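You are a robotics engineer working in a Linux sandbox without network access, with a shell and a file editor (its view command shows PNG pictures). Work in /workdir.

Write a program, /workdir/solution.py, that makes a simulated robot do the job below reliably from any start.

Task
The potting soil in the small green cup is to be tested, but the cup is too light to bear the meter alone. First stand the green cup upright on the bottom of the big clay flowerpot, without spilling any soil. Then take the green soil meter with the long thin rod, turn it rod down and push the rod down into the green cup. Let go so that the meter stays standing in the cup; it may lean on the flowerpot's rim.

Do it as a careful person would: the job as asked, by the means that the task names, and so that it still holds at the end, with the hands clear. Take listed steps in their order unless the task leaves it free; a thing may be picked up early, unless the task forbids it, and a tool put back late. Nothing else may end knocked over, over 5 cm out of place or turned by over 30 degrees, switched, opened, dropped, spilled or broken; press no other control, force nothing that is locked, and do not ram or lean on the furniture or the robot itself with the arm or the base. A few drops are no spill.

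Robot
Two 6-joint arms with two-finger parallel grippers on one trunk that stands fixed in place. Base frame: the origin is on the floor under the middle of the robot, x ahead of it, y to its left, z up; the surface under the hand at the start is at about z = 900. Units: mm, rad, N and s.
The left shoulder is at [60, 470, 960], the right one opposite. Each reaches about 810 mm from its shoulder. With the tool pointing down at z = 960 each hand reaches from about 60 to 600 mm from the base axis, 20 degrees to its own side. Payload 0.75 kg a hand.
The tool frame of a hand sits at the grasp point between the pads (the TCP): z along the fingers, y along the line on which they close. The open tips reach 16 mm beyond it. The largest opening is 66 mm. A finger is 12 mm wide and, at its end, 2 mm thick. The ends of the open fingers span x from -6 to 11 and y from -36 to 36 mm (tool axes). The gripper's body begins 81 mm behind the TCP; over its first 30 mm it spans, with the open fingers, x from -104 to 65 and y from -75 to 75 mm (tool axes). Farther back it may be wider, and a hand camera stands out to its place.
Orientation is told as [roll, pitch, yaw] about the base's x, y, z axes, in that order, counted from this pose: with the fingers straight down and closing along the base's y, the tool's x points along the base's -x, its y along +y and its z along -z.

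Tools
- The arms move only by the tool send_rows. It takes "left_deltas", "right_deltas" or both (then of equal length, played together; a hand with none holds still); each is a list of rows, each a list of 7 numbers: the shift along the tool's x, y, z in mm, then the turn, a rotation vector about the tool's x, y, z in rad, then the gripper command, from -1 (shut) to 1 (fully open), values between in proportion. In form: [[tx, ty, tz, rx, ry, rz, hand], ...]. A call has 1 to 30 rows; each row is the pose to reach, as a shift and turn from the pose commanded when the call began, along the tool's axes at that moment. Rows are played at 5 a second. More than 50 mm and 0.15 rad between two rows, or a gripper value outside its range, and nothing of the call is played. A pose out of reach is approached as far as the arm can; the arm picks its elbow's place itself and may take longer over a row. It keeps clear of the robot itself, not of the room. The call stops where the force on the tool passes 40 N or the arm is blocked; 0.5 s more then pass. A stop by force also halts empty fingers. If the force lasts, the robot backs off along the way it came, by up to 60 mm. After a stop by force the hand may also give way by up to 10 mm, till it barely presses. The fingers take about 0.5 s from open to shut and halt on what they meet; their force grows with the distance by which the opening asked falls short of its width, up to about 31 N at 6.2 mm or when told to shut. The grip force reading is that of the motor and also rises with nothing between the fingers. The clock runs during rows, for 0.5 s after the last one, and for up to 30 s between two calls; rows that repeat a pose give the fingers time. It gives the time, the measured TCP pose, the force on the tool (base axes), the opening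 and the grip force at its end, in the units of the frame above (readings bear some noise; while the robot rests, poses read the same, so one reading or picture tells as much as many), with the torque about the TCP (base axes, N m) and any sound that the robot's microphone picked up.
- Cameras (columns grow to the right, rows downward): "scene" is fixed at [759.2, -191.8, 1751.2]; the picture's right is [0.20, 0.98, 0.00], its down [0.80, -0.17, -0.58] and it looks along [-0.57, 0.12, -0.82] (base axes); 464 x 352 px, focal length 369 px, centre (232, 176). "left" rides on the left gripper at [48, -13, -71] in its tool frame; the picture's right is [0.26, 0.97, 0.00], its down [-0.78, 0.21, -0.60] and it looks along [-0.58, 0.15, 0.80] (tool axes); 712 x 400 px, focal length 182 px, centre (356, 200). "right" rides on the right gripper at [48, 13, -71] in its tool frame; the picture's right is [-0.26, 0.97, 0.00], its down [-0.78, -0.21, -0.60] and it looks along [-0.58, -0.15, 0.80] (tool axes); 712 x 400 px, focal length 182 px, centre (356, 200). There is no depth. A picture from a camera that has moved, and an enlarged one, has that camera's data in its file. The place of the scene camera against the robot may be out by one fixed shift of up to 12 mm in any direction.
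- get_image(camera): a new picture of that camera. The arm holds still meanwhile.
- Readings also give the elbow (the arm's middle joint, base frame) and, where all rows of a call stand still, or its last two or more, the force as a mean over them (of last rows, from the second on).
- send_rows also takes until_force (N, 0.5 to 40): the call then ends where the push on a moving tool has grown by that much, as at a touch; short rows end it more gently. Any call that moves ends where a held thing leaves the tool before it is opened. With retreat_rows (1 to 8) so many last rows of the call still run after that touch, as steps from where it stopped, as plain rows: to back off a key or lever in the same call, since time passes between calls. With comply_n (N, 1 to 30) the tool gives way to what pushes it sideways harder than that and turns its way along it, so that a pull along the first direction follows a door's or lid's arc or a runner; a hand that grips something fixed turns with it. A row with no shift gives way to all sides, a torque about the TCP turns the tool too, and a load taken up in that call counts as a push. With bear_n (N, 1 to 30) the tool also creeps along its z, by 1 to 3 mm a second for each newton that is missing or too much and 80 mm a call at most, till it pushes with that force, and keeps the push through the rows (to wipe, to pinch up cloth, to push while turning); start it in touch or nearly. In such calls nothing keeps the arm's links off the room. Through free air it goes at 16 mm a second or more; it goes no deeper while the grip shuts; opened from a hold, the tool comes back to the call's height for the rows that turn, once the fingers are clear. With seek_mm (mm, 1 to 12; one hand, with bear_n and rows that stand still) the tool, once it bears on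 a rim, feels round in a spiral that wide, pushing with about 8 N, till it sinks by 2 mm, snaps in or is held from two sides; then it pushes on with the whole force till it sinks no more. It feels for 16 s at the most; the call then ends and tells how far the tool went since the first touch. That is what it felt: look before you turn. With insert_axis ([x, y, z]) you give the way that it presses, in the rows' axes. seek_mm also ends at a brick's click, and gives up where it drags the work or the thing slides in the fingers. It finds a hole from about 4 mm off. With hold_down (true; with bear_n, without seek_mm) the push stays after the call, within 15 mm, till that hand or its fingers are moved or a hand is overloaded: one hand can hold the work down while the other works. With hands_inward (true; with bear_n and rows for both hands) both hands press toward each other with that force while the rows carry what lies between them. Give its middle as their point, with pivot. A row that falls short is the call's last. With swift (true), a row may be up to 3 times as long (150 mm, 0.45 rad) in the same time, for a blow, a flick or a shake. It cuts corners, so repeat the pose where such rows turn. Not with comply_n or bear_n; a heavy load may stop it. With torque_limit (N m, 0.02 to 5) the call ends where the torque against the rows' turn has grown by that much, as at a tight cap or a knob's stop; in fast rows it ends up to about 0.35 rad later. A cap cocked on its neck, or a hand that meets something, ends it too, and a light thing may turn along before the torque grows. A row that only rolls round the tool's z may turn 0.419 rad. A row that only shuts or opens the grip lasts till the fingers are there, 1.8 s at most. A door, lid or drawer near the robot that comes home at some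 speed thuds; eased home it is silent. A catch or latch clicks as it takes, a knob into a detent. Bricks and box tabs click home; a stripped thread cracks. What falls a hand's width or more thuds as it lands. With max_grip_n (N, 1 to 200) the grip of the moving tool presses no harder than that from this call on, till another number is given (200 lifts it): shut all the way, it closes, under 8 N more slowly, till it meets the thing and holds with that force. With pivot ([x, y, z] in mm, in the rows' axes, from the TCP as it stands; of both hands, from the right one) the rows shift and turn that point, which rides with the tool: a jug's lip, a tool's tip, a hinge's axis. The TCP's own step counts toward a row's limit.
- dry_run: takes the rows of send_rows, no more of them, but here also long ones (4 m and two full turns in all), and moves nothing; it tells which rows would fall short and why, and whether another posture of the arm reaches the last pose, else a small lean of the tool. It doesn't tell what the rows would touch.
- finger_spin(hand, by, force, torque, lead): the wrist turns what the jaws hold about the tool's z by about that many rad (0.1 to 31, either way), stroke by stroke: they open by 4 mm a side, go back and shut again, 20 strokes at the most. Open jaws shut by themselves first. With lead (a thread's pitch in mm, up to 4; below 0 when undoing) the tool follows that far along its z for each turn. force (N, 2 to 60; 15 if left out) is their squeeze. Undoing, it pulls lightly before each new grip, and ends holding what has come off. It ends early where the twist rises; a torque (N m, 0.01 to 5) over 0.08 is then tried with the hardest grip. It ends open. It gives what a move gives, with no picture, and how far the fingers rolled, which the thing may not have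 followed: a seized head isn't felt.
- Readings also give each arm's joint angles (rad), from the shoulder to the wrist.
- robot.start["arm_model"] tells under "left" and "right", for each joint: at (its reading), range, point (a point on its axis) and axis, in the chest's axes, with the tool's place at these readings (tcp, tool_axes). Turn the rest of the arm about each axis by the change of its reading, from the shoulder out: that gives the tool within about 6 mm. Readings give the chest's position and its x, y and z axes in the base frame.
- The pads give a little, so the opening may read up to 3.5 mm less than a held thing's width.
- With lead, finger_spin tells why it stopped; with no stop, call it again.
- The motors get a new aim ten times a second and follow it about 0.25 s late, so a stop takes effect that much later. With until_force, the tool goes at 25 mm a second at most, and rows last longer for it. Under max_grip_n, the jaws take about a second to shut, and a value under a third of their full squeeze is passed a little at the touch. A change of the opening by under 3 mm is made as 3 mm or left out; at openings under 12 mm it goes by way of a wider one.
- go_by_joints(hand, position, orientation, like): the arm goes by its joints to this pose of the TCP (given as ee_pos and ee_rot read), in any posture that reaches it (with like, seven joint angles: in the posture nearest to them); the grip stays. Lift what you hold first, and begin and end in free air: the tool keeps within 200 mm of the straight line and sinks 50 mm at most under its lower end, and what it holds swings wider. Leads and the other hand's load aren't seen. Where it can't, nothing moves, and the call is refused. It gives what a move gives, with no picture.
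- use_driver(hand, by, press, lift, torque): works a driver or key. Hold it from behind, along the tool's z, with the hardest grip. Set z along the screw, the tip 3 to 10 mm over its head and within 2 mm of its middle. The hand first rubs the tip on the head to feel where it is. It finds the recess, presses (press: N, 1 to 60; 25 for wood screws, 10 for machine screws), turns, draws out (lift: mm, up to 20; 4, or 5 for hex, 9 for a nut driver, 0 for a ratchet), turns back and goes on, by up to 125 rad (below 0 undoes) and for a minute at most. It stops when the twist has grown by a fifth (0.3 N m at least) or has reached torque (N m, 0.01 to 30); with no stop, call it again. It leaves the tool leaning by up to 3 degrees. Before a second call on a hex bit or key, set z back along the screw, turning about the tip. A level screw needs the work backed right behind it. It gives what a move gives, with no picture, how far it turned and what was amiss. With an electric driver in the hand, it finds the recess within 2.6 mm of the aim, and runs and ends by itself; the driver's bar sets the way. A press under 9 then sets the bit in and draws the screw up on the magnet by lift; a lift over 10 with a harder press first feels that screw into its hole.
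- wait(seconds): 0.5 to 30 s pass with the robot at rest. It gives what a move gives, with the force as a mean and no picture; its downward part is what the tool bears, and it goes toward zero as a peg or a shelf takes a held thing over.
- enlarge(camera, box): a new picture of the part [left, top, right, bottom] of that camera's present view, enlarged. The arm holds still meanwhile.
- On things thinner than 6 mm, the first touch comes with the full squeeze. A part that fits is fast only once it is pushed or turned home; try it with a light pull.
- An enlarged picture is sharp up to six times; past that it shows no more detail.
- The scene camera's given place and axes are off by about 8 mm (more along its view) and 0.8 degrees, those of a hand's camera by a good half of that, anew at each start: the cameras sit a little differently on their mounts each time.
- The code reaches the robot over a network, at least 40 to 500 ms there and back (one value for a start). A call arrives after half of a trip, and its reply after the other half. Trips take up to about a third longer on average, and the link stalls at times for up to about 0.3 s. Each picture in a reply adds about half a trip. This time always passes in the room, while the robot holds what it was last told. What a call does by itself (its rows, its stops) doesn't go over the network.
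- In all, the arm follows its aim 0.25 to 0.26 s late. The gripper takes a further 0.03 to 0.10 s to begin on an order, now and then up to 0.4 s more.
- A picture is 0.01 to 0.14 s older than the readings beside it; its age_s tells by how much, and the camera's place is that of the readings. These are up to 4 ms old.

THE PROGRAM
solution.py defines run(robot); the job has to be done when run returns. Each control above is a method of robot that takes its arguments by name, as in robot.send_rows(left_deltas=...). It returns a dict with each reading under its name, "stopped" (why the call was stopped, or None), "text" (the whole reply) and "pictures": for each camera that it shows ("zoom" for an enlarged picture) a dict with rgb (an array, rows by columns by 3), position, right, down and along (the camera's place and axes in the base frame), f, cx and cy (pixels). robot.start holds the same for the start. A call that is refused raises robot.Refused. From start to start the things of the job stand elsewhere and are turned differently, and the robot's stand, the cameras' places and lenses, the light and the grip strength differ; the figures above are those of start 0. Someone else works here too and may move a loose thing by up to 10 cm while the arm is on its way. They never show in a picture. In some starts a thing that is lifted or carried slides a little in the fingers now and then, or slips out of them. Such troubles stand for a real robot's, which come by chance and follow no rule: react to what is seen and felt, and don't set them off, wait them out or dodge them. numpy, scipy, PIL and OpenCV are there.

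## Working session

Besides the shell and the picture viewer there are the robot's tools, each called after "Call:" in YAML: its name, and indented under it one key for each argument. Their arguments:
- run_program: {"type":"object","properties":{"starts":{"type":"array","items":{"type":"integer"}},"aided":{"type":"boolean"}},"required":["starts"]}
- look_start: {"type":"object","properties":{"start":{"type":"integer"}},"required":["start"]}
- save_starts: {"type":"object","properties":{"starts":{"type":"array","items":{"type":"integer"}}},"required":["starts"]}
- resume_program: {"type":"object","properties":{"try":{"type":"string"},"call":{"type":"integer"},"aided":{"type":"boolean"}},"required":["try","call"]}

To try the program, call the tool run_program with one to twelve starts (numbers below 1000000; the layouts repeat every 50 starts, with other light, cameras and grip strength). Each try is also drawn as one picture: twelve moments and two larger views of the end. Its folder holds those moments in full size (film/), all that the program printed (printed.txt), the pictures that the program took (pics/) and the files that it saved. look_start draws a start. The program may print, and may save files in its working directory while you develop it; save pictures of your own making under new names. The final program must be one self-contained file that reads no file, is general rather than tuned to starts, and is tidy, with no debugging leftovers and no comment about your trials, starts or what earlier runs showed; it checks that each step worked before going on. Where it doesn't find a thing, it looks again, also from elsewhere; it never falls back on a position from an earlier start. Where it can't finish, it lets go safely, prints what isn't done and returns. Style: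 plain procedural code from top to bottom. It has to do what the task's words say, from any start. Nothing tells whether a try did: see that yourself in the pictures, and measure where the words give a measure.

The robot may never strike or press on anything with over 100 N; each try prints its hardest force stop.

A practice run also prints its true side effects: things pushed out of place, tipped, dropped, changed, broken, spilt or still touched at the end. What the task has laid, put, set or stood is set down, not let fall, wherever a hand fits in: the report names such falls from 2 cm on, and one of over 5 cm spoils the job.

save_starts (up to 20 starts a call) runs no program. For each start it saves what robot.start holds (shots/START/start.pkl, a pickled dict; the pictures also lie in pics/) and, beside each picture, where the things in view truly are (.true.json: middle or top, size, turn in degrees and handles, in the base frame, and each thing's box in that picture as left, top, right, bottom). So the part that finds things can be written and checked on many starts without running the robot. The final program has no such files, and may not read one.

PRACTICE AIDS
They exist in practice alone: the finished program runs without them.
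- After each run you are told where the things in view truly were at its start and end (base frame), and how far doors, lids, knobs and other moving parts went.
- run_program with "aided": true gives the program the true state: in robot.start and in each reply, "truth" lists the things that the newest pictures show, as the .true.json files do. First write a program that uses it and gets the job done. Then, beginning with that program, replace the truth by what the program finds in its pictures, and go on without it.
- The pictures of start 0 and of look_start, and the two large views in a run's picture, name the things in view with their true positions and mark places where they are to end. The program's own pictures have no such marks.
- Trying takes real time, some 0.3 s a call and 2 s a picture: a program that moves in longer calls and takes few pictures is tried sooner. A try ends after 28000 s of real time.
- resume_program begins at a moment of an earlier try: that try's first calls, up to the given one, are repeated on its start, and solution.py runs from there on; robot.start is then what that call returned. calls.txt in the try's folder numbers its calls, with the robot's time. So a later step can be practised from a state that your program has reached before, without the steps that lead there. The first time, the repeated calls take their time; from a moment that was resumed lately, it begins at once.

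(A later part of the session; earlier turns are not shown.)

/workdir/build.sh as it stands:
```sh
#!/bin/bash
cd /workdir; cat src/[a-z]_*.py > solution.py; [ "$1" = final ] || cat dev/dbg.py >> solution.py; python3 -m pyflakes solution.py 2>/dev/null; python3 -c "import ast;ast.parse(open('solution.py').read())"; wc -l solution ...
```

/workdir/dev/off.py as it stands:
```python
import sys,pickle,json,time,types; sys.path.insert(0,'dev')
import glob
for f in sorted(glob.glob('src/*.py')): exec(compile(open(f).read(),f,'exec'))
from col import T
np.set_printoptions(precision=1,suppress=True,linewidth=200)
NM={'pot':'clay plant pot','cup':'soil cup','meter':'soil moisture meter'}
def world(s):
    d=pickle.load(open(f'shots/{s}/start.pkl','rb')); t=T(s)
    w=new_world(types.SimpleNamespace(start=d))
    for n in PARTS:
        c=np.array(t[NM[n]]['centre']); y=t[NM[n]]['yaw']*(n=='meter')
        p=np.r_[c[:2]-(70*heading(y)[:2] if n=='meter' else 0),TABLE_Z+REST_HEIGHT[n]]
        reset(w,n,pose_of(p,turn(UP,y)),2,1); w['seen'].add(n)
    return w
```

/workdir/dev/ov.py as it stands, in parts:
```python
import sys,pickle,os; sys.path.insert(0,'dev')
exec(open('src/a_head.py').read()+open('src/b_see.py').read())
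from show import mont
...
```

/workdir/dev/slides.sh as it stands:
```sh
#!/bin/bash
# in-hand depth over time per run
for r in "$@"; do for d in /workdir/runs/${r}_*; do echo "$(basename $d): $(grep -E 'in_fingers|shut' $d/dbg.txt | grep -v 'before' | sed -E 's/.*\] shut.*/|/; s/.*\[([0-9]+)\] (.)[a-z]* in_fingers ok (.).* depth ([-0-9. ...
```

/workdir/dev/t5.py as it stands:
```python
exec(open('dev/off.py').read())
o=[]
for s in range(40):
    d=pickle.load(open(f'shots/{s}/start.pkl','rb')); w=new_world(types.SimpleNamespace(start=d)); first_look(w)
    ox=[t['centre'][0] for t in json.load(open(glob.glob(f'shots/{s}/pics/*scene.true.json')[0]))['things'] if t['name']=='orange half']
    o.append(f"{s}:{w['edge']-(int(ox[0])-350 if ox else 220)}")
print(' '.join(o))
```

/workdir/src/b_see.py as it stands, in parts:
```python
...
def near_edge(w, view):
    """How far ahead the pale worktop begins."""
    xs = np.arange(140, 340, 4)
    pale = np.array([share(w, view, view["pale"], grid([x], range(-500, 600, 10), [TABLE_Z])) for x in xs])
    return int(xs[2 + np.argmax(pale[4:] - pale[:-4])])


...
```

```bash
cd /workdir; cat > dev/sum.sh <<'EOF'
#!/bin/bash
# one line of unusual steps per run
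for r in "$@"; do for d in /workdir/runs/${r}_*; do echo "## $(basename $d): $(grep -E '==|STOPPED|PRINT|sound|heard' $d/dbg.txt | grep -vE '(entry_plan|settle|press_down|fetch|cup_in_pot|set_down)|(travel|rise|find|lower|lean_on_rim|lift|pick|meter_in_cup).*-> (True|yes)' | sed -E 's/ t[0-9]+\] == / /; s/ -> /:/; s/^ *\[//; s/  */ /g; s/\(the readings.*//; s/; the commanded.*//' | tr '\n' ';' | cut -c1-900)"; echo "   $(grep -E '^lean' $d/dbg.txt | tail -1 | cut -c1-45) $(grep -E 'track ok meter' $d/dbg.txt | tail -1 | sed 's/ err.*//; s/.*track ok meter//') | $(grep -E 'ok cup' $d/dbg.txt | tail -1 | sed 's/ err.*//; s/.*ok cup//')"; done; done
EOF
dev/sum.sh 012; dev/slides.sh 012; sed -n '/down \[/,$p' runs/012_start22/dbg.txt | tail -22 | cut -c1-210
```

```text
## 012_start15: 27 lay_aside left cup right:None;55 stand_cup right:True;59 meter_in_cup :False;64 pick right meter:False;67 meter_in_cup :False;86 lift right meter:False;86 pick right meter:False;89 meter_in_cup :False;102] STOPPED stopped in row 11 (right hand): the held thing left the tool;102] heard thud;105 lift right meter:False;105 pick right meter:False;107 meter_in_cup :False;144 stand_meter right:True;
   lean 26 tip [457.9 -25.2 913.1] cup room 4.44  [ 461.7  -68.7 1007. ] tilt 31.2 true [470.0, -60.0, 1006.0] t121 tip [449.9 -12.9 912.9] |  [459.2 -33.1 951.4] tilt 0.1 true [466.0, -25.0, 951.0] t0
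## 012_start18: 29 stand_cup left:True;33 meter_in_cup :False;38 pick right meter:False;41 meter_in_cup :False;79 stand_meter right:True;
   lean 19 tip [344.   56.5 913.2] cup room 4.00  [ 356.5   18.8 1016.5] tilt 22.0 true [359.0, 14.0, 1016.0] t112 tip [348.9  59.2 914.5] |  [349.5  56.6 951.4] tilt 0.2 true [350.0, 52.0, 951.0] t0
## 012_start22: 28 stand_cup left:True;32 meter_in_cup :False;69 stand_meter right:True;
   lean 20 tip [471.5 201.5 912.3] cup room 3.46  [ 459.9  168.2 1008.1] tilt 26.6 true [467.0, 167.0, 1010.0] t117 tip [475.7 214.9 909.8] |  [473.7 201.5 952.3] tilt 0.6 true [478.0, 197.0, 951.0] t0
## 012_start32: 16] STOPPED stopped in row 7 (left hand): the held thing left the tool;19 lift left cup:False;19 pick left cup:False;46 stand_cup left:True;49 meter_in_cup :False;88 stand_meter right:True;
   lean 18 tip [383.6 105.2 914.3] cup room 5.49  [ 396.4   75.9 1014.5] tilt 25.1 true [398.0, 72.0, 1012.0] t115 tip [384.5 121.  914.9] |  [382.  107.8 950.7] tilt 0.1 true [385.0, 101.0, 951.0] t0
## 012_start36: 28 stand_cup left:True;32 meter_in_cup :False;71 stand_meter right:True;
   lean 18 tip [308.3  95.  912.3] cup room 5.67  [ 311.9   57.5 1016.6] tilt 21.0 true [317.0, 53.0, 1016.0] t112 tip [312.4  96.9 913.9] |  [310.1  98.8 951. ] tilt 0.1 true [315.0, 93.0, 951.0] t0
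## 012_start7: 28 lay_aside left cup right:None;56 stand_cup right:True;60 meter_in_cup :False;65 pick right meter:False;68 meter_in_cup :False;93 lay_aside right meter right:None;96 meter_in_cup :False;134 stand_meter right:True;
   lean 25 tip [411.9  -6.5 914.1] cup room 5.91  [ 427.2  -52.4 1007.7] tilt 28.5 true [431.0, -47.0, 1008.0] t119 tip [415.6  -1.3 911. ] |  [412.1 -16.1 951.2] tilt 0.1 true [419.0, -12.0, 951.0] t0
012_start15: | c17.3 c17.2 c17.3 c17.2 c17.3 | c16.2 c16.2 c13.8 c13.9 c14.2 c14.5 c14.7 | m13.2 m-6.1 m-6.0 | m11.6 m11.7 NO-r103 NO-r104 | m7.3 m7.2 m5.9 m4.8 m4.4 m3.6 m3.6 m3.4 m4.0 m3.3 m4.0 m3.3 m3.1 
012_start18: | c16.8 c16.7 c16.5 c16.8 c16.5 c16.1 c17.2 | m11.7 m11.7 m11.8 m11.6 m11.6 m11.6 m11.5 m11.6 m11.7 m11.8 m11.7 m11.6 m12.1 
012_start22: | c16.4 c16.4 c16.5 c16.8 c17.0 c17.1 c16.4 | m10.8 m10.8 m10.9 m10.8 m10.7 m10.9 m10.8 m10.8 m10.9 m10.8 m11.7 m11.8 m11.8 
012_start32: | c16.8 c16.4 NO-l17 NO-l18 | c15.7 c15.5 c15.1 c15.6 c15.7 c15.7 c16.2 | m6.5 m6.6 m6.0 m5.9 m5.9 m5.8 m5.7 m5.0 m4.8 m4.4 m5.0 m5.6 m5.5 
012_start36: | c16.8 c16.7 c16.8 c15.7 c15.6 c15.4 c15.1 | m6.7 m6.8 m7.2 m7.1 m7.0 m7.1 m7.1 m7.2 m7.2 m7.2 m8.2 m7.4 m7.7 
012_start7: | c15.8 c15.7 c15.6 c15.4 c15.4 | c16.0 c15.1 c14.7 c14.6 c15.1 c15.4 c15.4 | m12.6 m12.7 m12.7 m12.7 m12.7 | m11.4 m11.4 m11.5 m11.4 m11.2 m11.7 m11.6 m11.7 m11.6 m11.7 NO-s122 m11.7 NO-s129 
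   [58] scene track ok pot [473.9 207.3 969.5] tilt 0.1 true [478.0, 204.0, 970.0] t0
   [58] scene in_fingers ok meter [ 465.1  183.9 1020.7] tilt 9.8 true [470.0, 180.0, 1022.0] t99 tip [471.5 201.5 912.3] inhand [ 4.1 -0.5  9.2] ax [-52.   -0.1  24.1] depth 11.7
[58] down [ 457.6  163.3 1088.1] F [-13.5 -15.   -0.8] w 42.9 q [ 54  31  26  35  25 143]
[58 t85] == lower right meter -> True
[58 t85] == press_down right meter -> -3.4509323815209427
lean 20 tip [471.5 201.5 912.3] cup room 3.4661559292563617
[62 t91] == settle right -> 3.854887845908458
[62] leant [ 448.1  130.9 1077.2] F [-4.2 -6.4 -3.6] w 42.9 q [ 52  41  54 111  17  66]
[62 t91] == lean_on_rim right -> True
   [63] right in_fingers ok meter [ 460.1  161.7 1013.9] tilt 19.6 true [466.0, 162.0, 1018.0] t112 tip [473.5 196.1 910.3] inhand [ 3.5 -0.4  9.3] ax [-52.   -0.2  24.2] depth 11.8 err [-6.9  3.8 -1.4] [ 1.1  
   [63] right track ok pot [473.9 207.  969.5] tilt 0.0 true [479.0, 203.0, 970.0] t0 err [-6.8  5.2  0.7] [ 0.7  1.7 -1.1]
   [64] scene track ok pot [474.9 206.4 969.5] tilt 0.0 true [479.0, 203.0, 970.0] t0
   [64] scene in_fingers ok meter [ 460.3  163.5 1016.7] tilt 20.6 true [467.0, 162.0, 1018.0] t112 tip [473.4 200.  913.8] inhand [ 3.9 -0.4  9.2] ax [-51.3  -0.2  25.5] depth 11.8
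[65] open [ 450.1  130.9 1081.8] F [ 2.   1.7 -2.9] w 65.9 q [ 52  41  53 111  16  65]
   [68] scene track ok pot [474.9 206.4 969.5] tilt 0.0 true [479.0, 203.0, 970.0] t0
   [69] right track ok pot [474.9 206.5 969.5] tilt 0.0 true [479.0, 203.0, 970.0] t0 err [-8.   3.6  3. ] [ 0.8  1.6 -1. ]
   [68] scene track ok meter [ 459.9  168.2 1008.1] tilt 26.6 true [467.0, 167.0, 1010.0] t117 tip [475.7 214.9 909.8]
   [69] right track NO meter
[69 t100] == meter_in_cup  -> True
[69 t100] == stand_meter right -> True
[70 t103] == rise right -> True
[71 t110] == travel right -> True
```

```bash
cd /workdir; python3 - <<'EOF'
p='src/b_see.py'; s=open(p).read()
s=s.replace('''    return int(xs[2 + np.argmax(pale[4:] - pale[:-4])])''','''    steps = pale[4:] - pale[:-4]
    return int(xs[3 + np.argmax(steps > 0.6 * steps.max())])''')
open(p,'w').write(s)
EOF
./build.sh; python3 dev/t5.py
```

```text
1282 solution.py
0:0 1:0 2:4 3:-4 4:0 5:-2 6:-8 7:-4 8:0 9:4 10:-6 11:4 12:4 13:0 14:-4 15:-2 16:4 17:-4 18:0 19:4 20:-2 21:-8 22:-2 23:-6 24:-4 25:-6 26:-2 27:-6 28:-4 29:-4 30:-2 31:0 32:-2 33:-4 34:4 35:-2 36:-4 37:0 38:-4 39:0
```

Call:
run_program:
  starts: [8,10,11,12,14,16,17,19,20,24,39]
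  aided: true

```text
start 8: the program ran to its end; ended at 133 s after 72 calls; force stops 0; side effects: none; picture: runs/013_start8/film.png
truly, at the start (base frame, mm): soil cup middle [415.0, 225.0, 943.0], turned -161.0 degrees; soil moisture meter middle [366.0, -236.0, 911.0], turned -102.0 degrees; clay plant pot middle [333.0, 40.0, 970.0], turned 92.0 degrees; orange half middle [570.0, 200.0, 918.0], turned -90.0 degrees; orange half middle [570.0, 115.0, 918.0], turned -90.0 degrees; orange half middle [570.0, 30.0, 918.0], turned -90.0 degrees; lemon half middle [660.0, 200.0, 914.0], turned -90.0 degrees; lemon half middle [660.0, 115.0, 914.0], turned -90.0 degrees; nut cracker ram middle [700.0, -180.0, 1035.0], slid to 0.1 (shut 0.0, open 47.0); lever nut cracker middle [650.0, -180.0, 985.0], turned -90.0 degrees; nut cracker lever middle [694.0, -210.0, 1152.0], turned to 0.1 degrees (shut 0.0, open 90.0)
truly, at the end (base frame, mm): soil cup middle [334.0, 32.0, 951.0], turned 140.0 degrees; clay pot top [333.0, 40.0, 908.0], turned 92.0 degrees; soil moisture meter middle [342.0, -8.0, 1016.0], turned 101.0 degrees; soil cup top [334.0, 32.0, 912.0], turned 140.0 degrees; coffee mill crank middle [640.0, -518.0, 1109.0], turned to -0.0 degrees (shut 0.0, open 360.0); vacuum pump knob middle [620.0, 640.0, 1077.0], slid to -0.0 (shut 0.0, open 30.0); coffee mill drawer middle [615.0, -460.0, 931.0], slid to 0.0 (shut 0.0, open 75.0); vacuum jar lid middle [616.0, 641.0, 1011.0], turned to 0.0 degrees (shut 0.0, open 100.0); hand coffee mill middle [640.0, -460.0, 986.0], turned -90.0 degrees; washed lettuce heart middle [618.0, -639.0, 921.0], turned -90.0 degrees; vacuum storage jar middle [626.0, 640.0, 951.0], turned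 -90.0 degrees
truly, parts that move: nut cracker ram slides from 0 (shut) to 47 (open) mm: 0.1 at the start, 0.1 to 0.1 on the way, 0.1 at the end; nut cracker lever turns from 0 (shut) to 90 (open) degrees: 0.1 at the start, 0.1 to 0.1 on the way, 0.1 at the end; coffee mill drawer slides from 0 (shut) to 75 (open) mm: 0 at the start, 0 to 0 on the way, 0 at the end; vacuum release key slides from 0 (shut) to 3 (open) mm: -0 at the start, -0 to -0 on the way, -0 at the end; citrus press ram slides from 0 (shut) to 90 (open) mm: 0 at the start, 0 to 0 on the way, 0 at the end; citrus press lever turns from 0 (shut) to 95 (open) degrees: 0 at the start, 0 to 0 on the way, 0 at the end; coffee mill crank turns from 0 (shut) to 360 (open) degrees: -0 at the start, -0 to -0 on the way, -0 at the end; vacuum pump knob slides from 0 (shut) to 30 (open) mm: -0 at the start, -0 to -0 on the way, -0 at the end

start 10: the program ran to its end; ended at 122 s after 72 calls; force stops 0; side effects: none; picture: runs/013_start10/film.png
truly, at the start (base frame, mm): soil cup middle [359.0, 211.0, 943.0], turned -55.0 degrees; soil moisture meter middle [386.0, -169.0, 911.0], turned -3.0 degrees; soil cup top [359.0, 211.0, 904.0], turned -55.0 degrees; clay plant pot middle [400.0, 60.0, 970.0], turned -90.0 degrees; orange half middle [620.0, 200.0, 918.0], turned -90.0 degrees; orange half middle [620.0, 115.0, 918.0], turned -90.0 degrees; orange half middle [620.0, 30.0, 918.0], turned -90.0 degrees; lemon half middle [710.0, 200.0, 914.0], turned -90.0 degrees; baking unit top drawer middle [476.0, 430.0, 708.0], slid to 0.0 (shut 0.0, open 405.0)
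truly, at the end (base frame, mm): soil cup middle [403.0, 52.0, 951.0], turned -50.0 degrees; clay pot top [400.0, 60.0, 908.0], turned -90.0 degrees; soil moisture meter middle [411.0, 20.0, 1013.0], turned 92.0 degrees; soil cup top [403.0, 52.0, 912.0], turned -50.0 degrees; coffee mill crank middle [690.0, -518.0, 1109.0], turned to -0.0 degrees (shut 0.0, open 360.0); coffee mill drawer middle [665.0, -460.0, 931.0], slid to 0.0 (shut 0.0, open 75.0); hand coffee mill middle [690.0, -460.0, 986.0], turned -90.0 degrees; sponge middle [550.0, -750.0, 916.0]
truly, parts that move: baking unit top drawer slides from 0 (shut) to 405 (open) mm: 0 at the start, 0 to 0 on the way, 0 at the end; coffee mill drawer slides from 0 (shut) to 75 (open) mm: 0 at the start, 0 to 0 on the way, 0 at the end; nut cracker ram slides from 0 (shut) to 47 (open) mm: 0.1 at the start, 0.1 to 0.1 on the way, 0.1 at the end; nut cracker lever turns from 0 (shut) to 90 (open) degrees: 0.1 at the start, 0.1 to 0.1 on the way, 0.1 at the end; vacuum pump knob slides from 0 (shut) to 30 (open) mm: -0 at the start, -0 to -0 on the way, -0 at the end; vacuum jar lid turns from 0 (shut) to 100 (open) degrees: 0 at the start, 0 to 0 on the way, 0 at the end; vacuum release key slides from 0 (shut) to 3 (open) mm: -0 at the start, -0 to -0 on the way, -0 at the end; coffee mill crank turns from 0 (shut) to 360 (open) degrees: -0 at the start, -0 to -0 on the way, -0 at the end

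start 11: the program ran to its end; ended at 153 s after 97 calls; force stops 0; side effects: none; picture: runs/013_start11/film.png
truly, at the start (base frame, mm): soil cup middle [332.0, 236.0, 943.0], turned -138.0 degrees; clay pot top [344.0, -23.0, 908.0], turned -90.0 degrees; soil moisture meter middle [399.0, -333.0, 911.0], turned -66.0 degrees; soil cup top [332.0, 236.0, 904.0], turned -138.0 degrees; clay plant pot middle [344.0, -23.0, 970.0], turned -90.0 degrees; orange half middle [570.0, 100.0, 918.0], turned -90.0 degrees; orange half middle [570.0, -70.0, 918.0], turned -90.0 degrees; orange half middle [570.0, 15.0, 918.0], turned -90.0 degrees; lemon half middle [660.0, 100.0, 914.0], turned -90.0 degrees; lemon half middle [660.0, 15.0, 914.0], turned -90.0 degrees
truly, at the end (base frame, mm): soil cup middle [350.0, -29.0, 951.0], turned -114.0 degrees; clay pot top [344.0, -23.0, 908.0], turned -90.0 degrees; soil moisture meter middle [361.0, -69.0, 1016.0], turned 99.0 degrees; soil cup top [350.0, -29.0, 912.0], turned -114.0 degrees; coffee mill crank middle [640.0, -618.0, 1109.0], turned to -0.0 degrees (shut 0.0, open 360.0); coffee mill drawer middle [615.0, -560.0, 931.0], slid to 0.0 (shut 0.0, open 75.0); hand coffee mill middle [640.0, -560.0, 986.0], turned -90.0 degrees; nut cracker lever middle [694.0, -310.0, 1152.0], turned to 0.1 degrees (shut 0.0, open 90.0)
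truly, parts that move: coffee mill drawer slides from 0 (shut) to 75 (open) mm: 0 at the start, 0 to 0 on the way, 0 at the end; nut cracker lever turns from 0 (shut) to 90 (open) degrees: 0.1 at the start, 0.1 to 0.1 on the way, 0.1 at the end; vacuum jar lid turns from 0 (shut) to 100 (open) degrees: 0 at the start, 0 to 0 on the way, 0 at the end; vacuum release key slides from 0 (shut) to 3 (open) mm: -0 at the start, -0 to -0 on the way, -0 at the end; vacuum pump knob slides from 0 (shut) to 30 (open) mm: -0 at the start, -0 to -0 on the way, -0 at the end; nut cracker ram slides from 0 (shut) to 47 (open) mm: 0.1 at the start, 0.1 to 0.1 on the way, 0.1 at the end; coffee mill crank turns from 0 (shut) to 360 (open) degrees: -0 at the start, -0 to -0 on the way, -0 at the end; citrus press ram slides from 0 (shut) to 90 (open) mm: 0 at the start, 0 to 0 on the way, 0 at the end

start 12: the program ran to its end; ended at 105 s after 72 calls; force stops 0; side effects: none; picture: runs/013_start12/film.png
truly, at the start (base frame, mm): soil cup middle [350.0, 339.0, 943.0], turned -165.0 degrees; clay pot top [301.0, 35.0, 908.0], turned 72.0 degrees; soil moisture meter middle [319.0, -175.0, 911.0], turned -11.0 degrees; soil cup top [350.0, 339.0, 904.0], turned -165.0 degrees; orange half middle [570.0, 200.0, 918.0], turned -90.0 degrees; coffee mill crank middle [640.0, -518.0, 1109.0], turned to -0.0 degrees (shut 0.0, open 360.0); clay plant pot middle [301.0, 35.0, 970.0], turned 72.0 degrees; orange half middle [570.0, 115.0, 918.0], turned -90.0 degrees; lemon half middle [660.0, 200.0, 914.0], turned -90.0 degrees; lever citrus press middle [690.0, 380.0, 1077.0], turned -90.0 degrees; vacuum jar lid middle [616.0, 641.0, 1011.0], turned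 to 0.0 degrees (shut 0.0, open 100.0); coffee mill drawer middle [615.0, -460.0, 931.0], slid to 0.0 (shut 0.0, open 75.0); hand coffee mill middle [640.0, -460.0, 986.0], turned -90.0 degrees; vacuum storage jar middle [626.0, 640.0, 951.0], turned -90.0 degrees; lemon half middle [660.0, 115.0, 914.0], turned -90.0 degrees; orange half middle [570.0, 30.0, 918.0], turned -90.0 degrees
truly, at the end (base frame, mm): soil cup middle [301.0, 27.0, 951.0], turned -148.0 degrees; clay pot top [301.0, 35.0, 908.0], turned 72.0 degrees; soil moisture meter middle [311.0, -15.0, 1016.0], turned 100.0 degrees; soil cup top [301.0, 27.0, 912.0], turned -148.0 degrees; coffee mill crank middle [640.0, -518.0, 1109.0], turned to -0.0 degrees (shut 0.0, open 360.0); vacuum release key middle [605.0, 600.0, 1017.0], slid to -0.0 (shut 0.0, open 3.0); vacuum pump knob middle [620.0, 640.0, 1077.0], slid to -0.0 (shut 0.0, open 30.0); coffee mill drawer middle [615.0, -460.0, 931.0], slid to 0.0 (shut 0.0, open 75.0); vacuum jar lid middle [616.0, 641.0, 1011.0], turned to 0.0 degrees (shut 0.0, open 100.0); hand coffee mill middle [640.0, -460.0, 986.0], turned -90.0 degrees; washed lettuce heart middle [618.0, -639.0, 921.0], turned -90.0 degrees; vacuum storage jar middle [626.0, 640.0, 951.0], turned -90.0 degrees; orange half middle [570.0, 200.0, 918.0], turned -90.0 degrees
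truly, parts that move: coffee mill crank turns from 0 (shut) to 360 (open) degrees: -0 at the start, -0 to -0 on the way, -0 at the end; vacuum jar lid turns from 0 (shut) to 100 (open) degrees: 0 at the start, 0 to 0 on the way, 0 at the end; coffee mill drawer slides from 0 (shut) to 75 (open) mm: 0 at the start, 0 to 0 on the way, 0 at the end; vacuum pump knob slides from 0 (shut) to 30 (open) mm: -0 at the start, -0 to -0 on the way, -0 at the end; vacuum release key slides from 0 (shut) to 3 (open) mm: -0 at the start, -0 to -0 on the way, -0 at the end; nut cracker lever turns from 0 (shut) to 90 (open) degrees: 0.1 at the start, 0.1 to 0.1 on the way, 0.1 at the end; citrus press ram slides from 0 (shut) to 90 (open) mm: 0 at the start, 0 to 0 on the way, 0 at the end

start 14: the program ran to its end; ended at 252 s after 168 calls; force stops 0; side effects: none; picture: runs/013_start14/film.png
truly, at the start (base frame, mm): soil cup middle [436.0, 194.0, 943.0], turned 97.0 degrees; soil moisture meter middle [356.0, -216.0, 911.0], turned -166.0 degrees; soil cup top [436.0, 194.0, 904.0], turned 97.0 degrees; clay plant pot middle [350.0, 10.0, 970.0], turned -90.0 degrees; orange half middle [570.0, 150.0, 918.0], turned -90.0 degrees; orange half middle [570.0, -20.0, 918.0], turned -90.0 degrees; orange half middle [570.0, 65.0, 918.0], turned -90.0 degrees; lemon half middle [660.0, 150.0, 914.0], turned -90.0 degrees; lemon half middle [660.0, 65.0, 914.0], turned -90.0 degrees
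truly, at the end (base frame, mm): soil cup middle [355.0, 2.0, 951.0], turned 94.0 degrees; clay pot top [350.0, 9.0, 908.0], turned -90.0 degrees; soil moisture meter middle [361.0, -33.0, 1016.0], turned 96.0 degrees; soil cup top [355.0, 2.0, 912.0], turned 94.0 degrees; coffee mill crank middle [640.0, -568.0, 1109.0], turned to -0.0 degrees (shut 0.0, open 360.0); vacuum jar lid middle [616.0, 591.0, 1011.0], turned to 0.0 degrees (shut 0.0, open 100.0); coffee mill drawer middle [615.0, -510.0, 931.0], slid to 0.0 (shut 0.0, open 75.0); hand coffee mill middle [640.0, -510.0, 986.0], turned -90.0 degrees; vacuum storage jar middle [626.0, 590.0, 951.0], turned -90.0 degrees; washed lettuce heart middle [618.0, -689.0, 921.0], turned -90.0 degrees; nut cracker lever middle [694.0, -260.0, 1152.0], turned to 0.1 degrees (shut 0.0, open 90.0)
truly, parts that move: vacuum pump knob slides from 0 (shut) to 30 (open) mm: -0 at the start, -0 to -0 on the way, -0 at the end; vacuum jar lid turns from 0 (shut) to 100 (open) degrees: 0 at the start, 0 to 0 on the way, 0 at the end; coffee mill drawer slides from 0 (shut) to 75 (open) mm: 0 at the start, 0 to 0 on the way, 0 at the end; nut cracker lever turns from 0 (shut) to 90 (open) degrees: 0.1 at the start, 0.1 to 0.1 on the way, 0.1 at the end; vacuum release key slides from 0 (shut) to 3 (open) mm: -0 at the start, -0 to -0 on the way, -0 at the end; citrus press ram slides from 0 (shut) to 90 (open) mm: 0 at the start, 0 to 0 on the way, 0 at the end; nut cracker ram slides from 0 (shut) to 47 (open) mm: 0.1 at the start, 0.1 to 0.1 on the way, 0.1 at the end; coffee mill crank turns from 0 (shut) to 360 (open) degrees: -0 at the start, -0 to -0 on the way, -0 at the end

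start 16: the program ran to its end; ended at 94 s after 72 calls; force stops 0; side effects: none; picture: runs/013_start16/film.png
truly, at the start (base frame, mm): soil cup middle [461.0, 270.0, 943.0], turned 138.0 degrees; soil moisture meter middle [342.0, -215.0, 911.0], turned -86.0 degrees; soil cup top [461.0, 270.0, 904.0], turned 138.0 degrees; clay plant pot middle [382.0, 74.0, 970.0], turned 53.0 degrees; orange half middle [570.0, 200.0, 918.0], turned -90.0 degrees; orange half middle [570.0, 115.0, 918.0], turned -90.0 degrees; orange half middle [570.0, 30.0, 918.0], turned -90.0 degrees; lemon half middle [660.0, 200.0, 914.0], turned -90.0 degrees; lemon half middle [660.0, 115.0, 914.0], turned -90.0 degrees; lever citrus press middle [690.0, 380.0, 1077.0], turned -90.0 degrees; nut cracker ram middle [700.0, -180.0, 1035.0], slid to 0.1 (shut 0.0, open 47.0); lever nut cracker middle [650.0, -180.0, 985.0], turned -90.0 degrees
truly, at the end (base frame, mm): soil cup middle [384.0, 66.0, 951.0], turned 80.0 degrees; clay pot top [382.0, 74.0, 908.0], turned 53.0 degrees; soil moisture meter middle [394.0, 29.0, 1016.0], turned 99.0 degrees; soil cup top [384.0, 66.0, 912.0], turned 80.0 degrees; coffee mill crank middle [640.0, -518.0, 1109.0], turned to -0.0 degrees (shut 0.0, open 360.0); coffee mill drawer middle [615.0, -460.0, 931.0], slid to 0.0 (shut 0.0, open 75.0); hand coffee mill middle [640.0, -460.0, 986.0], turned -90.0 degrees; sponge middle [500.0, -750.0, 916.0]; washed lettuce heart middle [618.0, -639.0, 921.0], turned -90.0 degrees; vacuum storage jar middle [626.0, 640.0, 951.0], turned -90.0 degrees; clay plant pot middle [382.0, 74.0, 970.0], turned 53.0 degrees; orange half middle [570.0, 200.0, 918.0], turned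 -90.0 degrees
truly, parts that move: nut cracker ram slides from 0 (shut) to 47 (open) mm: 0.1 at the start, 0.1 to 0.1 on the way, 0.1 at the end; coffee mill drawer slides from 0 (shut) to 75 (open) mm: 0 at the start, 0 to 0 on the way, 0 at the end; vacuum release key slides from 0 (shut) to 3 (open) mm: -0 at the start, -0 to -0 on the way, -0 at the end; vacuum pump knob slides from 0 (shut) to 30 (open) mm: -0 at the start, -0 to -0 on the way, -0 at the end; vacuum jar lid turns from 0 (shut) to 100 (open) degrees: 0 at the start, 0 to 0 on the way, 0 at the end; citrus press ram slides from 0 (shut) to 90 (open) mm: 0 at the start, 0 to 0 on the way, 0 at the end; nut cracker lever turns from 0 (shut) to 90 (open) degrees: 0.1 at the start, 0.1 to 0.1 on the way, 0.1 at the end; coffee mill crank turns from 0 (shut) to 360 (open) degrees: -0 at the start, -0 to -0 on the way, -0 at the end

start 17: the program ran to its end; ended at 138 s after 105 calls; force stops 0; side effects: none; picture: runs/013_start17/film.png
truly, at the start (base frame, mm): soil cup middle [290.0, 161.0, 943.0], turned 174.0 degrees; soil moisture meter middle [316.0, -225.0, 911.0], turned -172.0 degrees; soil cup top [290.0, 161.0, 904.0], turned 174.0 degrees; clay plant pot middle [350.0, 10.0, 970.0], turned -90.0 degrees; orange half middle [570.0, 150.0, 918.0], turned -90.0 degrees; orange half middle [570.0, -20.0, 918.0], turned -90.0 degrees; orange half middle [570.0, 65.0, 918.0], turned -90.0 degrees; lemon half middle [660.0, 150.0, 914.0], turned -90.0 degrees; lemon half middle [660.0, 65.0, 914.0], turned -90.0 degrees
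truly, at the end (base frame, mm): soil cup middle [350.0, 3.0, 951.0], turned 163.0 degrees; clay pot top [351.0, 8.0, 908.0], turned -90.0 degrees; soil moisture meter middle [353.0, -31.0, 1012.0], turned 101.0 degrees; soil cup top [350.0, 3.0, 912.0], turned 163.0 degrees; coffee mill crank middle [640.0, -568.0, 1109.0], turned to -0.0 degrees (shut 0.0, open 360.0); coffee mill drawer middle [615.0, -510.0, 931.0], slid to 0.0 (shut 0.0, open 75.0); hand coffee mill middle [640.0, -510.0, 986.0], turned -90.0 degrees; washed lettuce heart middle [618.0, -689.0, 921.0], turned -90.0 degrees; sponge middle [500.0, -800.0, 916.0]
truly, parts that move: coffee mill drawer slides from 0 (shut) to 75 (open) mm: 0 at the start, 0 to 0 on the way, 0 at the end; nut cracker ram slides from 0 (shut) to 47 (open) mm: 0.1 at the start, 0.1 to 0.1 on the way, 0.1 at the end; nut cracker lever turns from 0 (shut) to 90 (open) degrees: 0.1 at the start, 0.1 to 0.1 on the way, 0.1 at the end; vacuum pump knob slides from 0 (shut) to 30 (open) mm: -0 at the start, -0 to -0 on the way, -0 at the end; vacuum jar lid turns from 0 (shut) to 100 (open) degrees: 0 at the start, 0 to 0 on the way, 0 at the end; citrus press ram slides from 0 (shut) to 90 (open) mm: 0 at the start, 0 to 0 on the way, 0 at the end; vacuum release key slides from 0 (shut) to 3 (open) mm: -0 at the start, -0 to -0 on the way, -0 at the end; coffee mill crank turns from 0 (shut) to 360 (open) degrees: -0 at the start, -0 to -0 on the way, -0 at the end

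start 19: the program ran to its end; ended at 103 s after 68 calls; force stops 0; side effects: none; picture: runs/013_start19/film.png
truly, at the start (base frame, mm): soil cup middle [318.0, 343.0, 943.0], turned -127.0 degrees; clay pot top [336.0, 161.0, 908.0], turned -42.0 degrees; soil moisture meter middle [341.0, -92.0, 911.0], turned -114.0 degrees; soil cup top [318.0, 343.0, 904.0], turned -127.0 degrees; vacuum release key middle [605.0, 650.0, 1017.0], slid to -0.0 (shut 0.0, open 3.0); coffee mill crank middle [640.0, -468.0, 1109.0], turned to -0.0 degrees (shut 0.0, open 360.0); vacuum pump knob middle [620.0, 690.0, 1077.0], slid to -0.0 (shut 0.0, open 30.0); clay plant pot middle [336.0, 161.0, 970.0], turned -42.0 degrees; vacuum jar lid middle [616.0, 691.0, 1011.0], turned to 0.0 degrees (shut 0.0, open 100.0); orange half middle [570.0, 250.0, 918.0], turned -90.0 degrees; sponge middle [500.0, -700.0, 916.0]; coffee mill drawer middle [615.0, -410.0, 931.0], slid to 0.0 (shut 0.0, open 75.0); vacuum storage jar middle [626.0, 690.0, 951.0], turned -90.0 degrees; hand coffee mill middle [640.0, -410.0, 986.0], turned -90.0 degrees; washed lettuce heart middle [618.0, -589.0, 921.0], turned -90.0 degrees; lever citrus press middle [690.0, 430.0, 1077.0], turned -90.0 degrees
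truly, at the end (base frame, mm): soil cup middle [338.0, 153.0, 951.0], turned -71.0 degrees; clay pot top [336.0, 161.0, 908.0], turned -41.0 degrees; soil moisture meter middle [340.0, 115.0, 1015.0], turned 109.0 degrees; soil cup top [338.0, 153.0, 912.0], turned -71.0 degrees; coffee mill crank middle [640.0, -468.0, 1109.0], turned to -0.0 degrees (shut 0.0, open 360.0); clay plant pot middle [336.0, 161.0, 970.0], turned -41.0 degrees; sponge middle [500.0, -700.0, 916.0]; coffee mill drawer middle [615.0, -410.0, 931.0], slid to 0.0 (shut 0.0, open 75.0); washed lettuce heart middle [618.0, -589.0, 921.0], turned -90.0 degrees; hand coffee mill middle [640.0, -410.0, 986.0], turned -90.0 degrees; orange half middle [570.0, 250.0, 918.0], turned -90.0 degrees; washed lettuce heart middle [615.0, -694.0, 917.0], turned -87.0 degrees
truly, parts that move: vacuum release key slides from 0 (shut) to 3 (open) mm: -0 at the start, -0 to -0 on the way, -0 at the end; coffee mill crank turns from 0 (shut) to 360 (open) degrees: -0 at the start, -0 to -0 on the way, -0 at the end; vacuum pump knob slides from 0 (shut) to 30 (open) mm: -0 at the start, -0 to -0 on the way, -0 at the end; vacuum jar lid turns from 0 (shut) to 100 (open) degrees: 0 at the start, 0 to 0 on the way, 0 at the end; coffee mill drawer slides from 0 (shut) to 75 (open) mm: 0 at the start, 0 to 0 on the way, 0 at the end; citrus press ram slides from 0 (shut) to 90 (open) mm: 0 at the start, 0 to 0 on the way, 0 at the end; nut cracker ram slides from 0 (shut) to 47 (open) mm: 0.1 at the start, 0.1 to 0.1 on the way, 0.1 at the end; nut cracker lever turns from 0 (shut) to 90 (open) degrees: 0.1 at the start, 0.1 to 0.1 on the way, 0.1 at the end

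start 20: the program ran to its end; ended at 133 s after 88 calls; force stops 0; side effects: none; picture: runs/013_start20/film.png
truly, at the start (base frame, mm): soil cup middle [311.0, 206.0, 943.0], turned -106.0 degrees; soil moisture meter middle [374.0, -217.0, 911.0], turned 10.0 degrees; soil cup top [311.0, 206.0, 904.0], turned -106.0 degrees; clay plant pot middle [336.0, 34.0, 970.0], turned -3.0 degrees; orange half middle [620.0, 150.0, 918.0], turned -90.0 degrees; orange half middle [620.0, 65.0, 918.0], turned -90.0 degrees; orange half middle [620.0, -20.0, 918.0], turned -90.0 degrees; citrus press ram middle [750.0, 330.0, 1191.0], slid to 0.0 (shut 0.0, open 90.0); lemon half middle [710.0, 150.0, 914.0], turned -90.0 degrees; baking unit top drawer middle [477.0, 380.0, 708.0], slid to 0.0 (shut 0.0, open 405.0); lever citrus press middle [740.0, 330.0, 1077.0], turned -90.0 degrees; lemon half middle [710.0, 65.0, 914.0], turned -90.0 degrees; vacuum jar lid middle [666.0, 591.0, 1011.0], turned to 0.0 degrees (shut 0.0, open 100.0)
truly, at the end (base frame, mm): soil cup middle [338.0, 26.0, 951.0], turned -101.0 degrees; clay pot top [337.0, 34.0, 908.0], turned -2.0 degrees; soil moisture meter middle [344.0, -11.0, 1016.0], turned 103.0 degrees; soil cup top [338.0, 26.0, 912.0], turned -101.0 degrees; coffee mill crank middle [690.0, -568.0, 1109.0], turned to -0.0 degrees (shut 0.0, open 360.0); coffee mill drawer middle [665.0, -510.0, 931.0], slid to 0.0 (shut 0.0, open 75.0); hand coffee mill middle [690.0, -510.0, 986.0], turned -90.0 degrees
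truly, parts that move: citrus press ram slides from 0 (shut) to 90 (open) mm: 0 at the start, 0 to 0 on the way, 0 at the end; baking unit top drawer slides from 0 (shut) to 405 (open) mm: 0 at the start, 0 to 0 on the way, 0 at the end; vacuum jar lid turns from 0 (shut) to 100 (open) degrees: 0 at the start, 0 to 0 on the way, 0 at the end; coffee mill drawer slides from 0 (shut) to 75 (open) mm: 0 at the start, 0 to 0 on the way, 0 at the end; coffee mill crank turns from 0 (shut) to 360 (open) degrees: -0 at the start, -0 to -0 on the way, -0 at the end; nut cracker ram slides from 0 (shut) to 47 (open) mm: 0.1 at the start, 0.1 to 0.1 on the way, 0.1 at the end; nut cracker lever turns from 0 (shut) to 90 (open) degrees: 0.1 at the start, 0.1 to 0.1 on the way, 0.1 at the end; vacuum pump knob slides from 0 (shut) to 30 (open) mm: -0 at the start, -0 to -0 on the way, -0 at the end

start 24: the program ran to its end; ended at 130 s after 80 calls; force stops 0; side effects: none; picture: runs/013_start24/film.png
truly, at the start (base frame, mm): soil cup middle [299.0, 220.0, 943.0], turned -98.0 degrees; clay pot top [327.0, 42.0, 908.0], turned -144.0 degrees; soil moisture meter middle [343.0, -193.0, 911.0], turned 73.0 degrees; soil cup top [299.0, 220.0, 904.0], turned -98.0 degrees; clay plant pot middle [327.0, 42.0, 970.0], turned -144.0 degrees; orange half middle [570.0, 30.0, 918.0], turned -90.0 degrees; orange half middle [570.0, 200.0, 918.0], turned -90.0 degrees; orange half middle [570.0, 115.0, 918.0], turned -90.0 degrees; nut cracker ram middle [700.0, -180.0, 1035.0], slid to 0.1 (shut 0.0, open 47.0); lever nut cracker middle [650.0, -180.0, 985.0], turned -90.0 degrees; nut cracker lever middle [694.0, -210.0, 1152.0], turned to 0.1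 degrees (shut 0.0, open 90.0); lemon half middle [660.0, 200.0, 914.0], turned -90.0 degrees
truly, at the end (base frame, mm): soil cup middle [327.0, 34.0, 951.0], turned -71.0 degrees; clay pot top [327.0, 42.0, 908.0], turned -144.0 degrees; soil moisture meter middle [337.0, -2.0, 1016.0], turned 94.0 degrees; soil cup top [327.0, 34.0, 912.0], turned -71.0 degrees; coffee mill crank middle [640.0, -518.0, 1109.0], turned to -0.0 degrees (shut 0.0, open 360.0); vacuum pump knob middle [620.0, 640.0, 1077.0], slid to -0.0 (shut 0.0, open 30.0); vacuum jar lid middle [616.0, 641.0, 1011.0], turned to 0.0 degrees (shut 0.0, open 100.0); coffee mill drawer middle [615.0, -460.0, 931.0], slid to 0.0 (shut 0.0, open 75.0); hand coffee mill middle [640.0, -460.0, 986.0], turned -90.0 degrees; sponge middle [500.0, -750.0, 916.0]; vacuum storage jar middle [626.0, 640.0, 951.0], turned -90.0 degrees; washed lettuce heart middle [618.0, -639.0, 921.0], turned -90.0 degrees; orange half middle [570.0, 200.0, 918.0], turned -90.0 degrees
truly, parts that move: nut cracker ram slides from 0 (shut) to 47 (open) mm: 0.1 at the start, 0.1 to 0.1 on the way, 0.1 at the end; nut cracker lever turns from 0 (shut) to 90 (open) degrees: 0.1 at the start, 0.1 to 0.1 on the way, 0.1 at the end; coffee mill drawer slides from 0 (shut) to 75 (open) mm: 0 at the start, 0 to 0 on the way, 0 at the end; citrus press ram slides from 0 (shut) to 90 (open) mm: 0 at the start, 0 to 0 on the way, 0 at the end; baking unit top drawer slides from 0 (shut) to 405 (open) mm: 0 at the start, 0 to 0 on the way, 0 at the end; vacuum release key slides from 0 (shut) to 3 (open) mm: -0 at the start, -0 to -0 on the way, -0 at the end; coffee mill crank turns from 0 (shut) to 360 (open) degrees: -0 at the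 start, -0 to -0 on the way, -0 at the end; vacuum pump knob slides from 0 (shut) to 30 (open) mm: -0 at the start, -0 to -0 on the way, -0 at the end

start 39: the program ran to its end; ended at 125 s after 80 calls; force stops 0; side effects: none; picture: runs/013_start39/film.png
truly, at the start (base frame, mm): soil cup middle [321.0, 214.0, 943.0], turned -69.0 degrees; soil moisture meter middle [346.0, -201.0, 911.0], turned -80.0 degrees; soil cup top [321.0, 214.0, 904.0], turned -69.0 degrees; clay plant pot middle [424.0, 16.0, 970.0], turned -84.0 degrees; orange half middle [570.0, 30.0, 918.0], turned -90.0 degrees; orange half middle [570.0, 200.0, 918.0], turned -90.0 degrees; orange half middle [570.0, 115.0, 918.0], turned -90.0 degrees; lemon half middle [660.0, 200.0, 914.0], turned -90.0 degrees; lemon half middle [660.0, 115.0, 914.0], turned -90.0 degrees; nut cracker ram middle [700.0, -180.0, 1035.0], slid to 0.1 (shut 0.0, open 47.0); lever nut cracker middle [650.0, -180.0, 985.0], turned -90.0 degrees
truly, at the end (base frame, mm): soil cup middle [431.0, 10.0, 951.0], turned -39.0 degrees; clay pot top [424.0, 16.0, 908.0], turned -84.0 degrees; soil moisture meter middle [428.0, -23.0, 1011.0], turned 90.0 degrees; soil cup top [431.0, 10.0, 912.0], turned -39.0 degrees; coffee mill crank middle [640.0, -518.0, 1109.0], turned to -0.0 degrees (shut 0.0, open 360.0); coffee mill drawer middle [615.0, -460.0, 931.0], slid to 0.0 (shut 0.0, open 75.0); hand coffee mill middle [640.0, -460.0, 986.0], turned -90.0 degrees; sponge middle [500.0, -750.0, 916.0]; washed lettuce heart middle [618.0, -639.0, 921.0], turned -90.0 degrees
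truly, parts that move: nut cracker ram slides from 0 (shut) to 47 (open) mm: 0.1 at the start, 0.1 to 0.1 on the way, 0.1 at the end; coffee mill drawer slides from 0 (shut) to 75 (open) mm: 0 at the start, 0 to 0 on the way, 0 at the end; baking unit top drawer slides from 0 (shut) to 405 (open) mm: 0 at the start, 0 to 0 on the way, 0 at the end; nut cracker lever turns from 0 (shut) to 90 (open) degrees: 0.1 at the start, 0.1 to 0.1 on the way, 0.1 at the end; coffee mill crank turns from 0 (shut) to 360 (open) degrees: -0 at the start, -0 to -0 on the way, -0 at the end; vacuum pump knob slides from 0 (shut) to 30 (open) mm: -0 at the start, -0 to -0 on the way, -0 at the end; vacuum jar lid turns from 0 (shut) to 100 (open) degrees: 0 at the start, 0 to 0 on the way, 0 at the end; citrus press ram slides from 0 (shut) to 90 (open) mm: 0 at the start, 0 to 0 on the way, 0 at the end
```

```bash
cd /workdir; sed -i 's/|cup_in_pot|set_down)/|cup_in_pot|set_down|meter_in_cup)/' dev/sum.sh; dev/sum.sh 013; dev/slides.sh 013
```

```text
## 013_start10: 29 stand_cup left:True;70 stand_meter right:True;
   lean 18 tip [399.1  52.7 914.1] cup room 5.59  [ 406.1   19.5 1014.4] tilt 22.3 true [411.0, 19.0, 1014.0] t112 tip [404.4  61.3 912.7] |  [399.4  53.8 951.1] tilt 0.1 true [403.0, 52.0, 951.0] t0
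## 013_start11: 30 stand_cup left:True;55 lift right meter:False;55 pick right meter:False;95 stand_meter right:True;
   lean 19 tip [348.9 -21.9 914.4] cup room 4.68  [ 356.5  -61.9 1016. ] tilt 21.3 true [361.0, -70.0, 1016.0] t112 tip [349.8 -22.4 913.6] |  [347.2 -20.7 951.6] tilt 0.3 true [350.0, -29.0, 951.0] t0
## 013_start12: 29 stand_cup left:True;70 stand_meter right:True;
   lean 20 tip [305.8  30.1 914.8] cup room 3.34  [ 311.5  -10.  1017.5] tilt 20.9 true [311.0, -15.0, 1016.0] t111 tip [305.1  28.6 914.7] |  [301.   32.5 952.3] tilt 0.7 true [301.0, 27.0, 951.0] t0
## 013_start14: 27 lay_aside left cup right:None;56 lay_aside left cup right:None;84 lay_aside left cup right:None;117 stand_cup left:True;127 pick right meter:False;166 stand_meter right:True;
   lean 18 tip [349.9   2.9 912.3] cup room 5.53  [ 356.4  -34.5 1017.6] tilt 21.7 true [361.0, -34.0, 1016.0] t111 tip [350.8   5.8 915.4] |  [350.6   2.6 950.3] tilt 0.1 true [355.0, 2.0, 951.0] t0
## 013_start16: 29 stand_cup left:True;70 stand_meter right:True;
   lean 18 tip [387.2  63.7 914. ] cup room 5.41  [ 394.8   29.8 1016.9] tilt 20.8 true [394.0, 30.0, 1016.0] t111 tip [387.6  68.1 914. ] |  [386.4  66.6 951. ] tilt 0.2 true [384.0, 66.0, 951.0] t0
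## 013_start17: 29 stand_cup left:True;45] STOPPED stopped in row 7 (right hand): the held thing left the tool;48 lift right meter:False;48 pick right meter:False;62] STOPPED stopped in row 7 (right hand): the held thing left the tool;65 lift right meter:False;65 pick right meter:False;103 stand_meter right:True;
   lean 19 tip [344.4   9.  912.7] cup room 6.88  [ 354.5  -25.8 1012.5] tilt 24.3 true [353.0, -32.0, 1012.0] t114 tip [344.9  18.3 912.2] |  [350.9   9.8 951.1] tilt 0.1 true [350.0, 3.0, 951.0] t0
## 013_start19: 28 stand_cup left:True;66 stand_meter right:True;
   lean 18 tip [331.9 155.5 914.2] cup room 5.56  [ 337.8  123.2 1017.5] tilt 21.7 true [340.0, 115.0, 1016.0] t110 tip [328.  162.6 915.2] |  [334.5 162.9 951.1] tilt 0.1 true [339.0, 153.0, 951.0] t0
## 013_start20: 29 stand_cup left:True;45] STOPPED stopped in row 5 (right hand): the held thing left the tool;48 lift right meter:False;48 pick right meter:False;86 stand_meter right:True;
   lean 18 tip [338.3  33.1 914.5] cup room 5.58  [ 345.8   -0.2 1016.9] tilt 20.2 true [344.0, -11.0, 1016.0] t111 tip [339.   37.1 913.6] |  [337.6  33.2 951. ] tilt 0.1 true [338.0, 26.0, 951.0] t0
## 013_start24: 30 stand_cup left:True;38 pick right meter:False;78 stand_meter right:True;
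   lean 19 tip [329.7  36.3 913.8] cup room 4.77  [ 340.4    0.4 1015.2] tilt 19.0 true [337.0, -2.0, 1016.0] t111 tip [339.6  36.1 911.2] |  [327.3  40.  951.6] tilt 0.1 true [327.0, 34.0, 951.0] t0
## 013_start39: 30 stand_cup left:True;39 pick right meter:False;78 stand_meter right:True;
   lean 19 tip [432.6  13.8 913.1] cup room 6.58  [ 431.3  -22.4 1012.7] tilt 23.3 true [429.0, -25.0, 1013.0] t114 tip [432.7  21.1 911.7] |  [431.6  14.6 951.3] tilt 0.1 true [431.0, 10.0, 951.0] t0
## 013_start8: 29 stand_cup left:True;70 stand_meter right:True;
   lean 19 tip [331.4  28.6 913.8] cup room 4.07  [ 342.    -8.4 1017. ] tilt 20.9 true [342.0, -8.0, 1016.0] t111 tip [335.5  30.4 914.3] |  [334.7  32.4 951.5] tilt 0.2 true [334.0, 32.0, 951.0] t0
013_start10: | c17.0 c17.2 c17.6 c15.7 c15.5 c15.3 c15.4 | m13.1 m13.1 m13.2 m13.1 m13.1 m13.5 m13.5 m13.7 m13.6 m13.6 m13.6 m13.4 m13.7 
013_start11: | c17.2 c17.0 c17.0 c15.2 c15.4 c15.8 c14.4 | m12.1 m12.2 m3.4 m3.2 | m12.0 m12.1 m12.2 m12.0 m12.0 m12.3 m12.2 m12.4 m12.4 m12.2 m12.5 m12.4 m12.6 
013_start12: | c17.0 c17.0 c16.7 c15.4 c15.6 c15.5 c15.5 | m11.3 m11.4 m11.5 m10.9 m10.9 m11.6 m11.6 m11.5 m11.4 m11.5 m11.4 m11.8 m11.8 
013_start14: | c16.2 c16.2 c16.3 c16.3 c16.2 | c18.0 c17.8 c17.2 c17.5 c17.8 | c16.6 c16.7 c16.6 c16.7 c17.0 | c16.2 c16.1 c16.0 c15.0 c14.6 c14.6 c15.0 | m9.9 m10.1 m10.4 m10.3 m10.3 m10.5 m10.5 m10.6 m10.6 m10.5 m10.3 m10.6 m10.6 
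013_start16: | c16.8 c16.7 c16.8 c12.9 c12.9 c13.0 c13.4 | m11.5 m11.5 m11.6 m9.5 m9.7 m10.7 m10.5 m10.6 m10.4 m10.4 m10.4 m10.9 m10.8 
013_start17: | c17.8 c17.6 c17.9 c16.0 c16.0 c15.6 c16.3 | m12.4 NO-r46 NO-r47 | m12.0 NO-r63 NO-r64 | m10.9 m11.3 m11.5 m7.1 m7.3 m8.7 m8.6 m8.8 m8.6 m8.5 m8.3 m8.5 m8.4 
013_start19: | c16.2 c16.4 c16.5 c16.2 c16.0 c15.7 c15.5 | m14.8 m14.9 m15.0 m15.2 m15.2 m15.0 m15.0 m15.2 m15.7 m15.3 m15.9 m15.5 m15.5 
013_start20: | c16.6 c16.6 c12.7 c13.2 c13.4 c13.6 c14.0 | m11.4 m11.5 NO-r46 NO-r47 | m11.4 m11.5 m5.2 m0.3 m0.3 m0.8 m0.7 m0.8 m0.8 m0.9 m1.3 m1.2 m1.4 
013_start24: | c15.8 c15.6 c15.8 c16.2 c16.3 c16.0 c15.8 | m12.5 m12.4 m12.4 m12.1 m12.7 m13.2 m13.2 m13.2 m13.1 m13.1 m12.9 m13.0 m12.9 
013_start39: | c15.4 c15.4 c15.6 c15.7 c15.7 c15.9 c15.8 | m13.3 m13.3 m13.4 m13.4 m13.4 m13.7 m13.7 m13.8 m13.8 m13.8 m13.8 m13.9 m14.4 
013_start8: | c15.3 c15.2 c15.3 c16.6 c16.4 c16.2 c15.5 | m10.7 m10.8 m10.9 m10.9 m10.7 m10.7 m10.5 m10.9 m11.4 m10.7 m11.2 m10.8 m10.8 
```

```bash
cd /workdir; grep -E "entry_plan|fetch|lay_aside|track (ok|NO) (pot|cup)" runs/013_start14/dbg.txt | cut -c1-190 | sed -n '1,14p;20,30p'; grep -E "entry_plan .* cup" runs/013_start14/dbg.txt
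```

```text
   [0] scene track ok pot [369.7   3.1 970. ] tilt 0.0 true [350.0, 10.0, 970.0] t0
   [0] left track ok pot [356.9   7.3 970. ] tilt 0.0 true [350.0, 10.0, 970.0] t0 err [ 2.7 -1.3 -0.1] [ 4.4 -0.7  2.1]
   [0] right track ok pot [353.    7.2 970. ] tilt 0.0 true [350.0, 10.0, 970.0] t0 err [ 3.2 -0.2  0.8] [-0.7 -0.2 -2.8]
   [0] scene track ok cup [440.8 190.6 942.5] tilt 0.0 true [436.0, 194.0, 943.0] t0
   [0] left track ok cup [433.7 191.4 942.4] tilt 0.0 true [436.0, 194.0, 943.0] t0 err [4.1 0.1 0.8] [ 4.5 -1.1 -1.3]
   [0] right track ok cup [433.7 191.8 942.2] tilt 0.0 true [436.0, 194.0, 943.0] t0 err [-0.5 -2.5 -0.2] [-0.1 -0.4 -2.1]
   [2] scene track ok pot [348.7   7.4 970.4] tilt 0.1 true [350.0, 10.0, 970.0] t0
   [3] scene track NO cup
   [4] scene track ok cup [433.5 191.7 942.1] tilt 0.0 true [436.0, 194.0, 943.0] t0
[4 t0] == entry_plan left cup -> margin -3.7
[4 t0] == entry_plan right cup -> margin 3.2
   [9] left track NO pot
   [9] left track ok cup [433.7 191.5 942.1] tilt 0.0 true [436.0, 194.0, 943.0] t0 err [ 3.   2.8 -2.7] [ 4.3 -0.2 -1.4]
   [11] left track ok cup [433.9 191.5 942.1] tilt 0.0 true [436.0, 194.0, 943.0] t0 err [ 2.3  2.7 -2.8] [ 4.7 -0.4 -1.6]
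   [30] scene track NO cup
   [31] scene track NO cup
   [31] scene track NO cup
   [33] scene track NO cup
   [33] scene track NO cup
   [34] scene track NO cup
   [34] scene track NO cup
   [35] scene track ok cup [277.6 120.6 942.5] tilt 0.0 true [280.0, 124.0, 943.0] t0
[35 t50] == entry_plan left cup -> margin -3.7
[35 t50] == entry_plan right cup -> margin 3.2
   [38] left track ok pot [347.5   7.1 970.4] tilt 0.1 true [350.0, 10.0, 970.0] t0 err [ 3.4 -0.9 -0.8] [ 5.  -1.3 -0.9]
[4 t0] == entry_plan left cup -> margin -3.7
[4 t0] == entry_plan right cup -> margin 3.2
[35 t50] == entry_plan left cup -> margin -3.7
[35 t50] == entry_plan right cup -> margin 3.2
[62 t89] == entry_plan left cup -> margin -3.7
[62 t89] == entry_plan right cup -> margin 3.2
[93 t130] == entry_plan left cup -> margin 3.2
[93 t130] == entry_plan right cup -> margin 3.1
[106 t150] == entry_plan left cup -> margin 4.1
[108 t152] == entry_plan left cup -> margin 4.1
[110 t156] == entry_plan left cup -> margin 4.1
[112 t158] == entry_plan left cup -> margin 4.1
```

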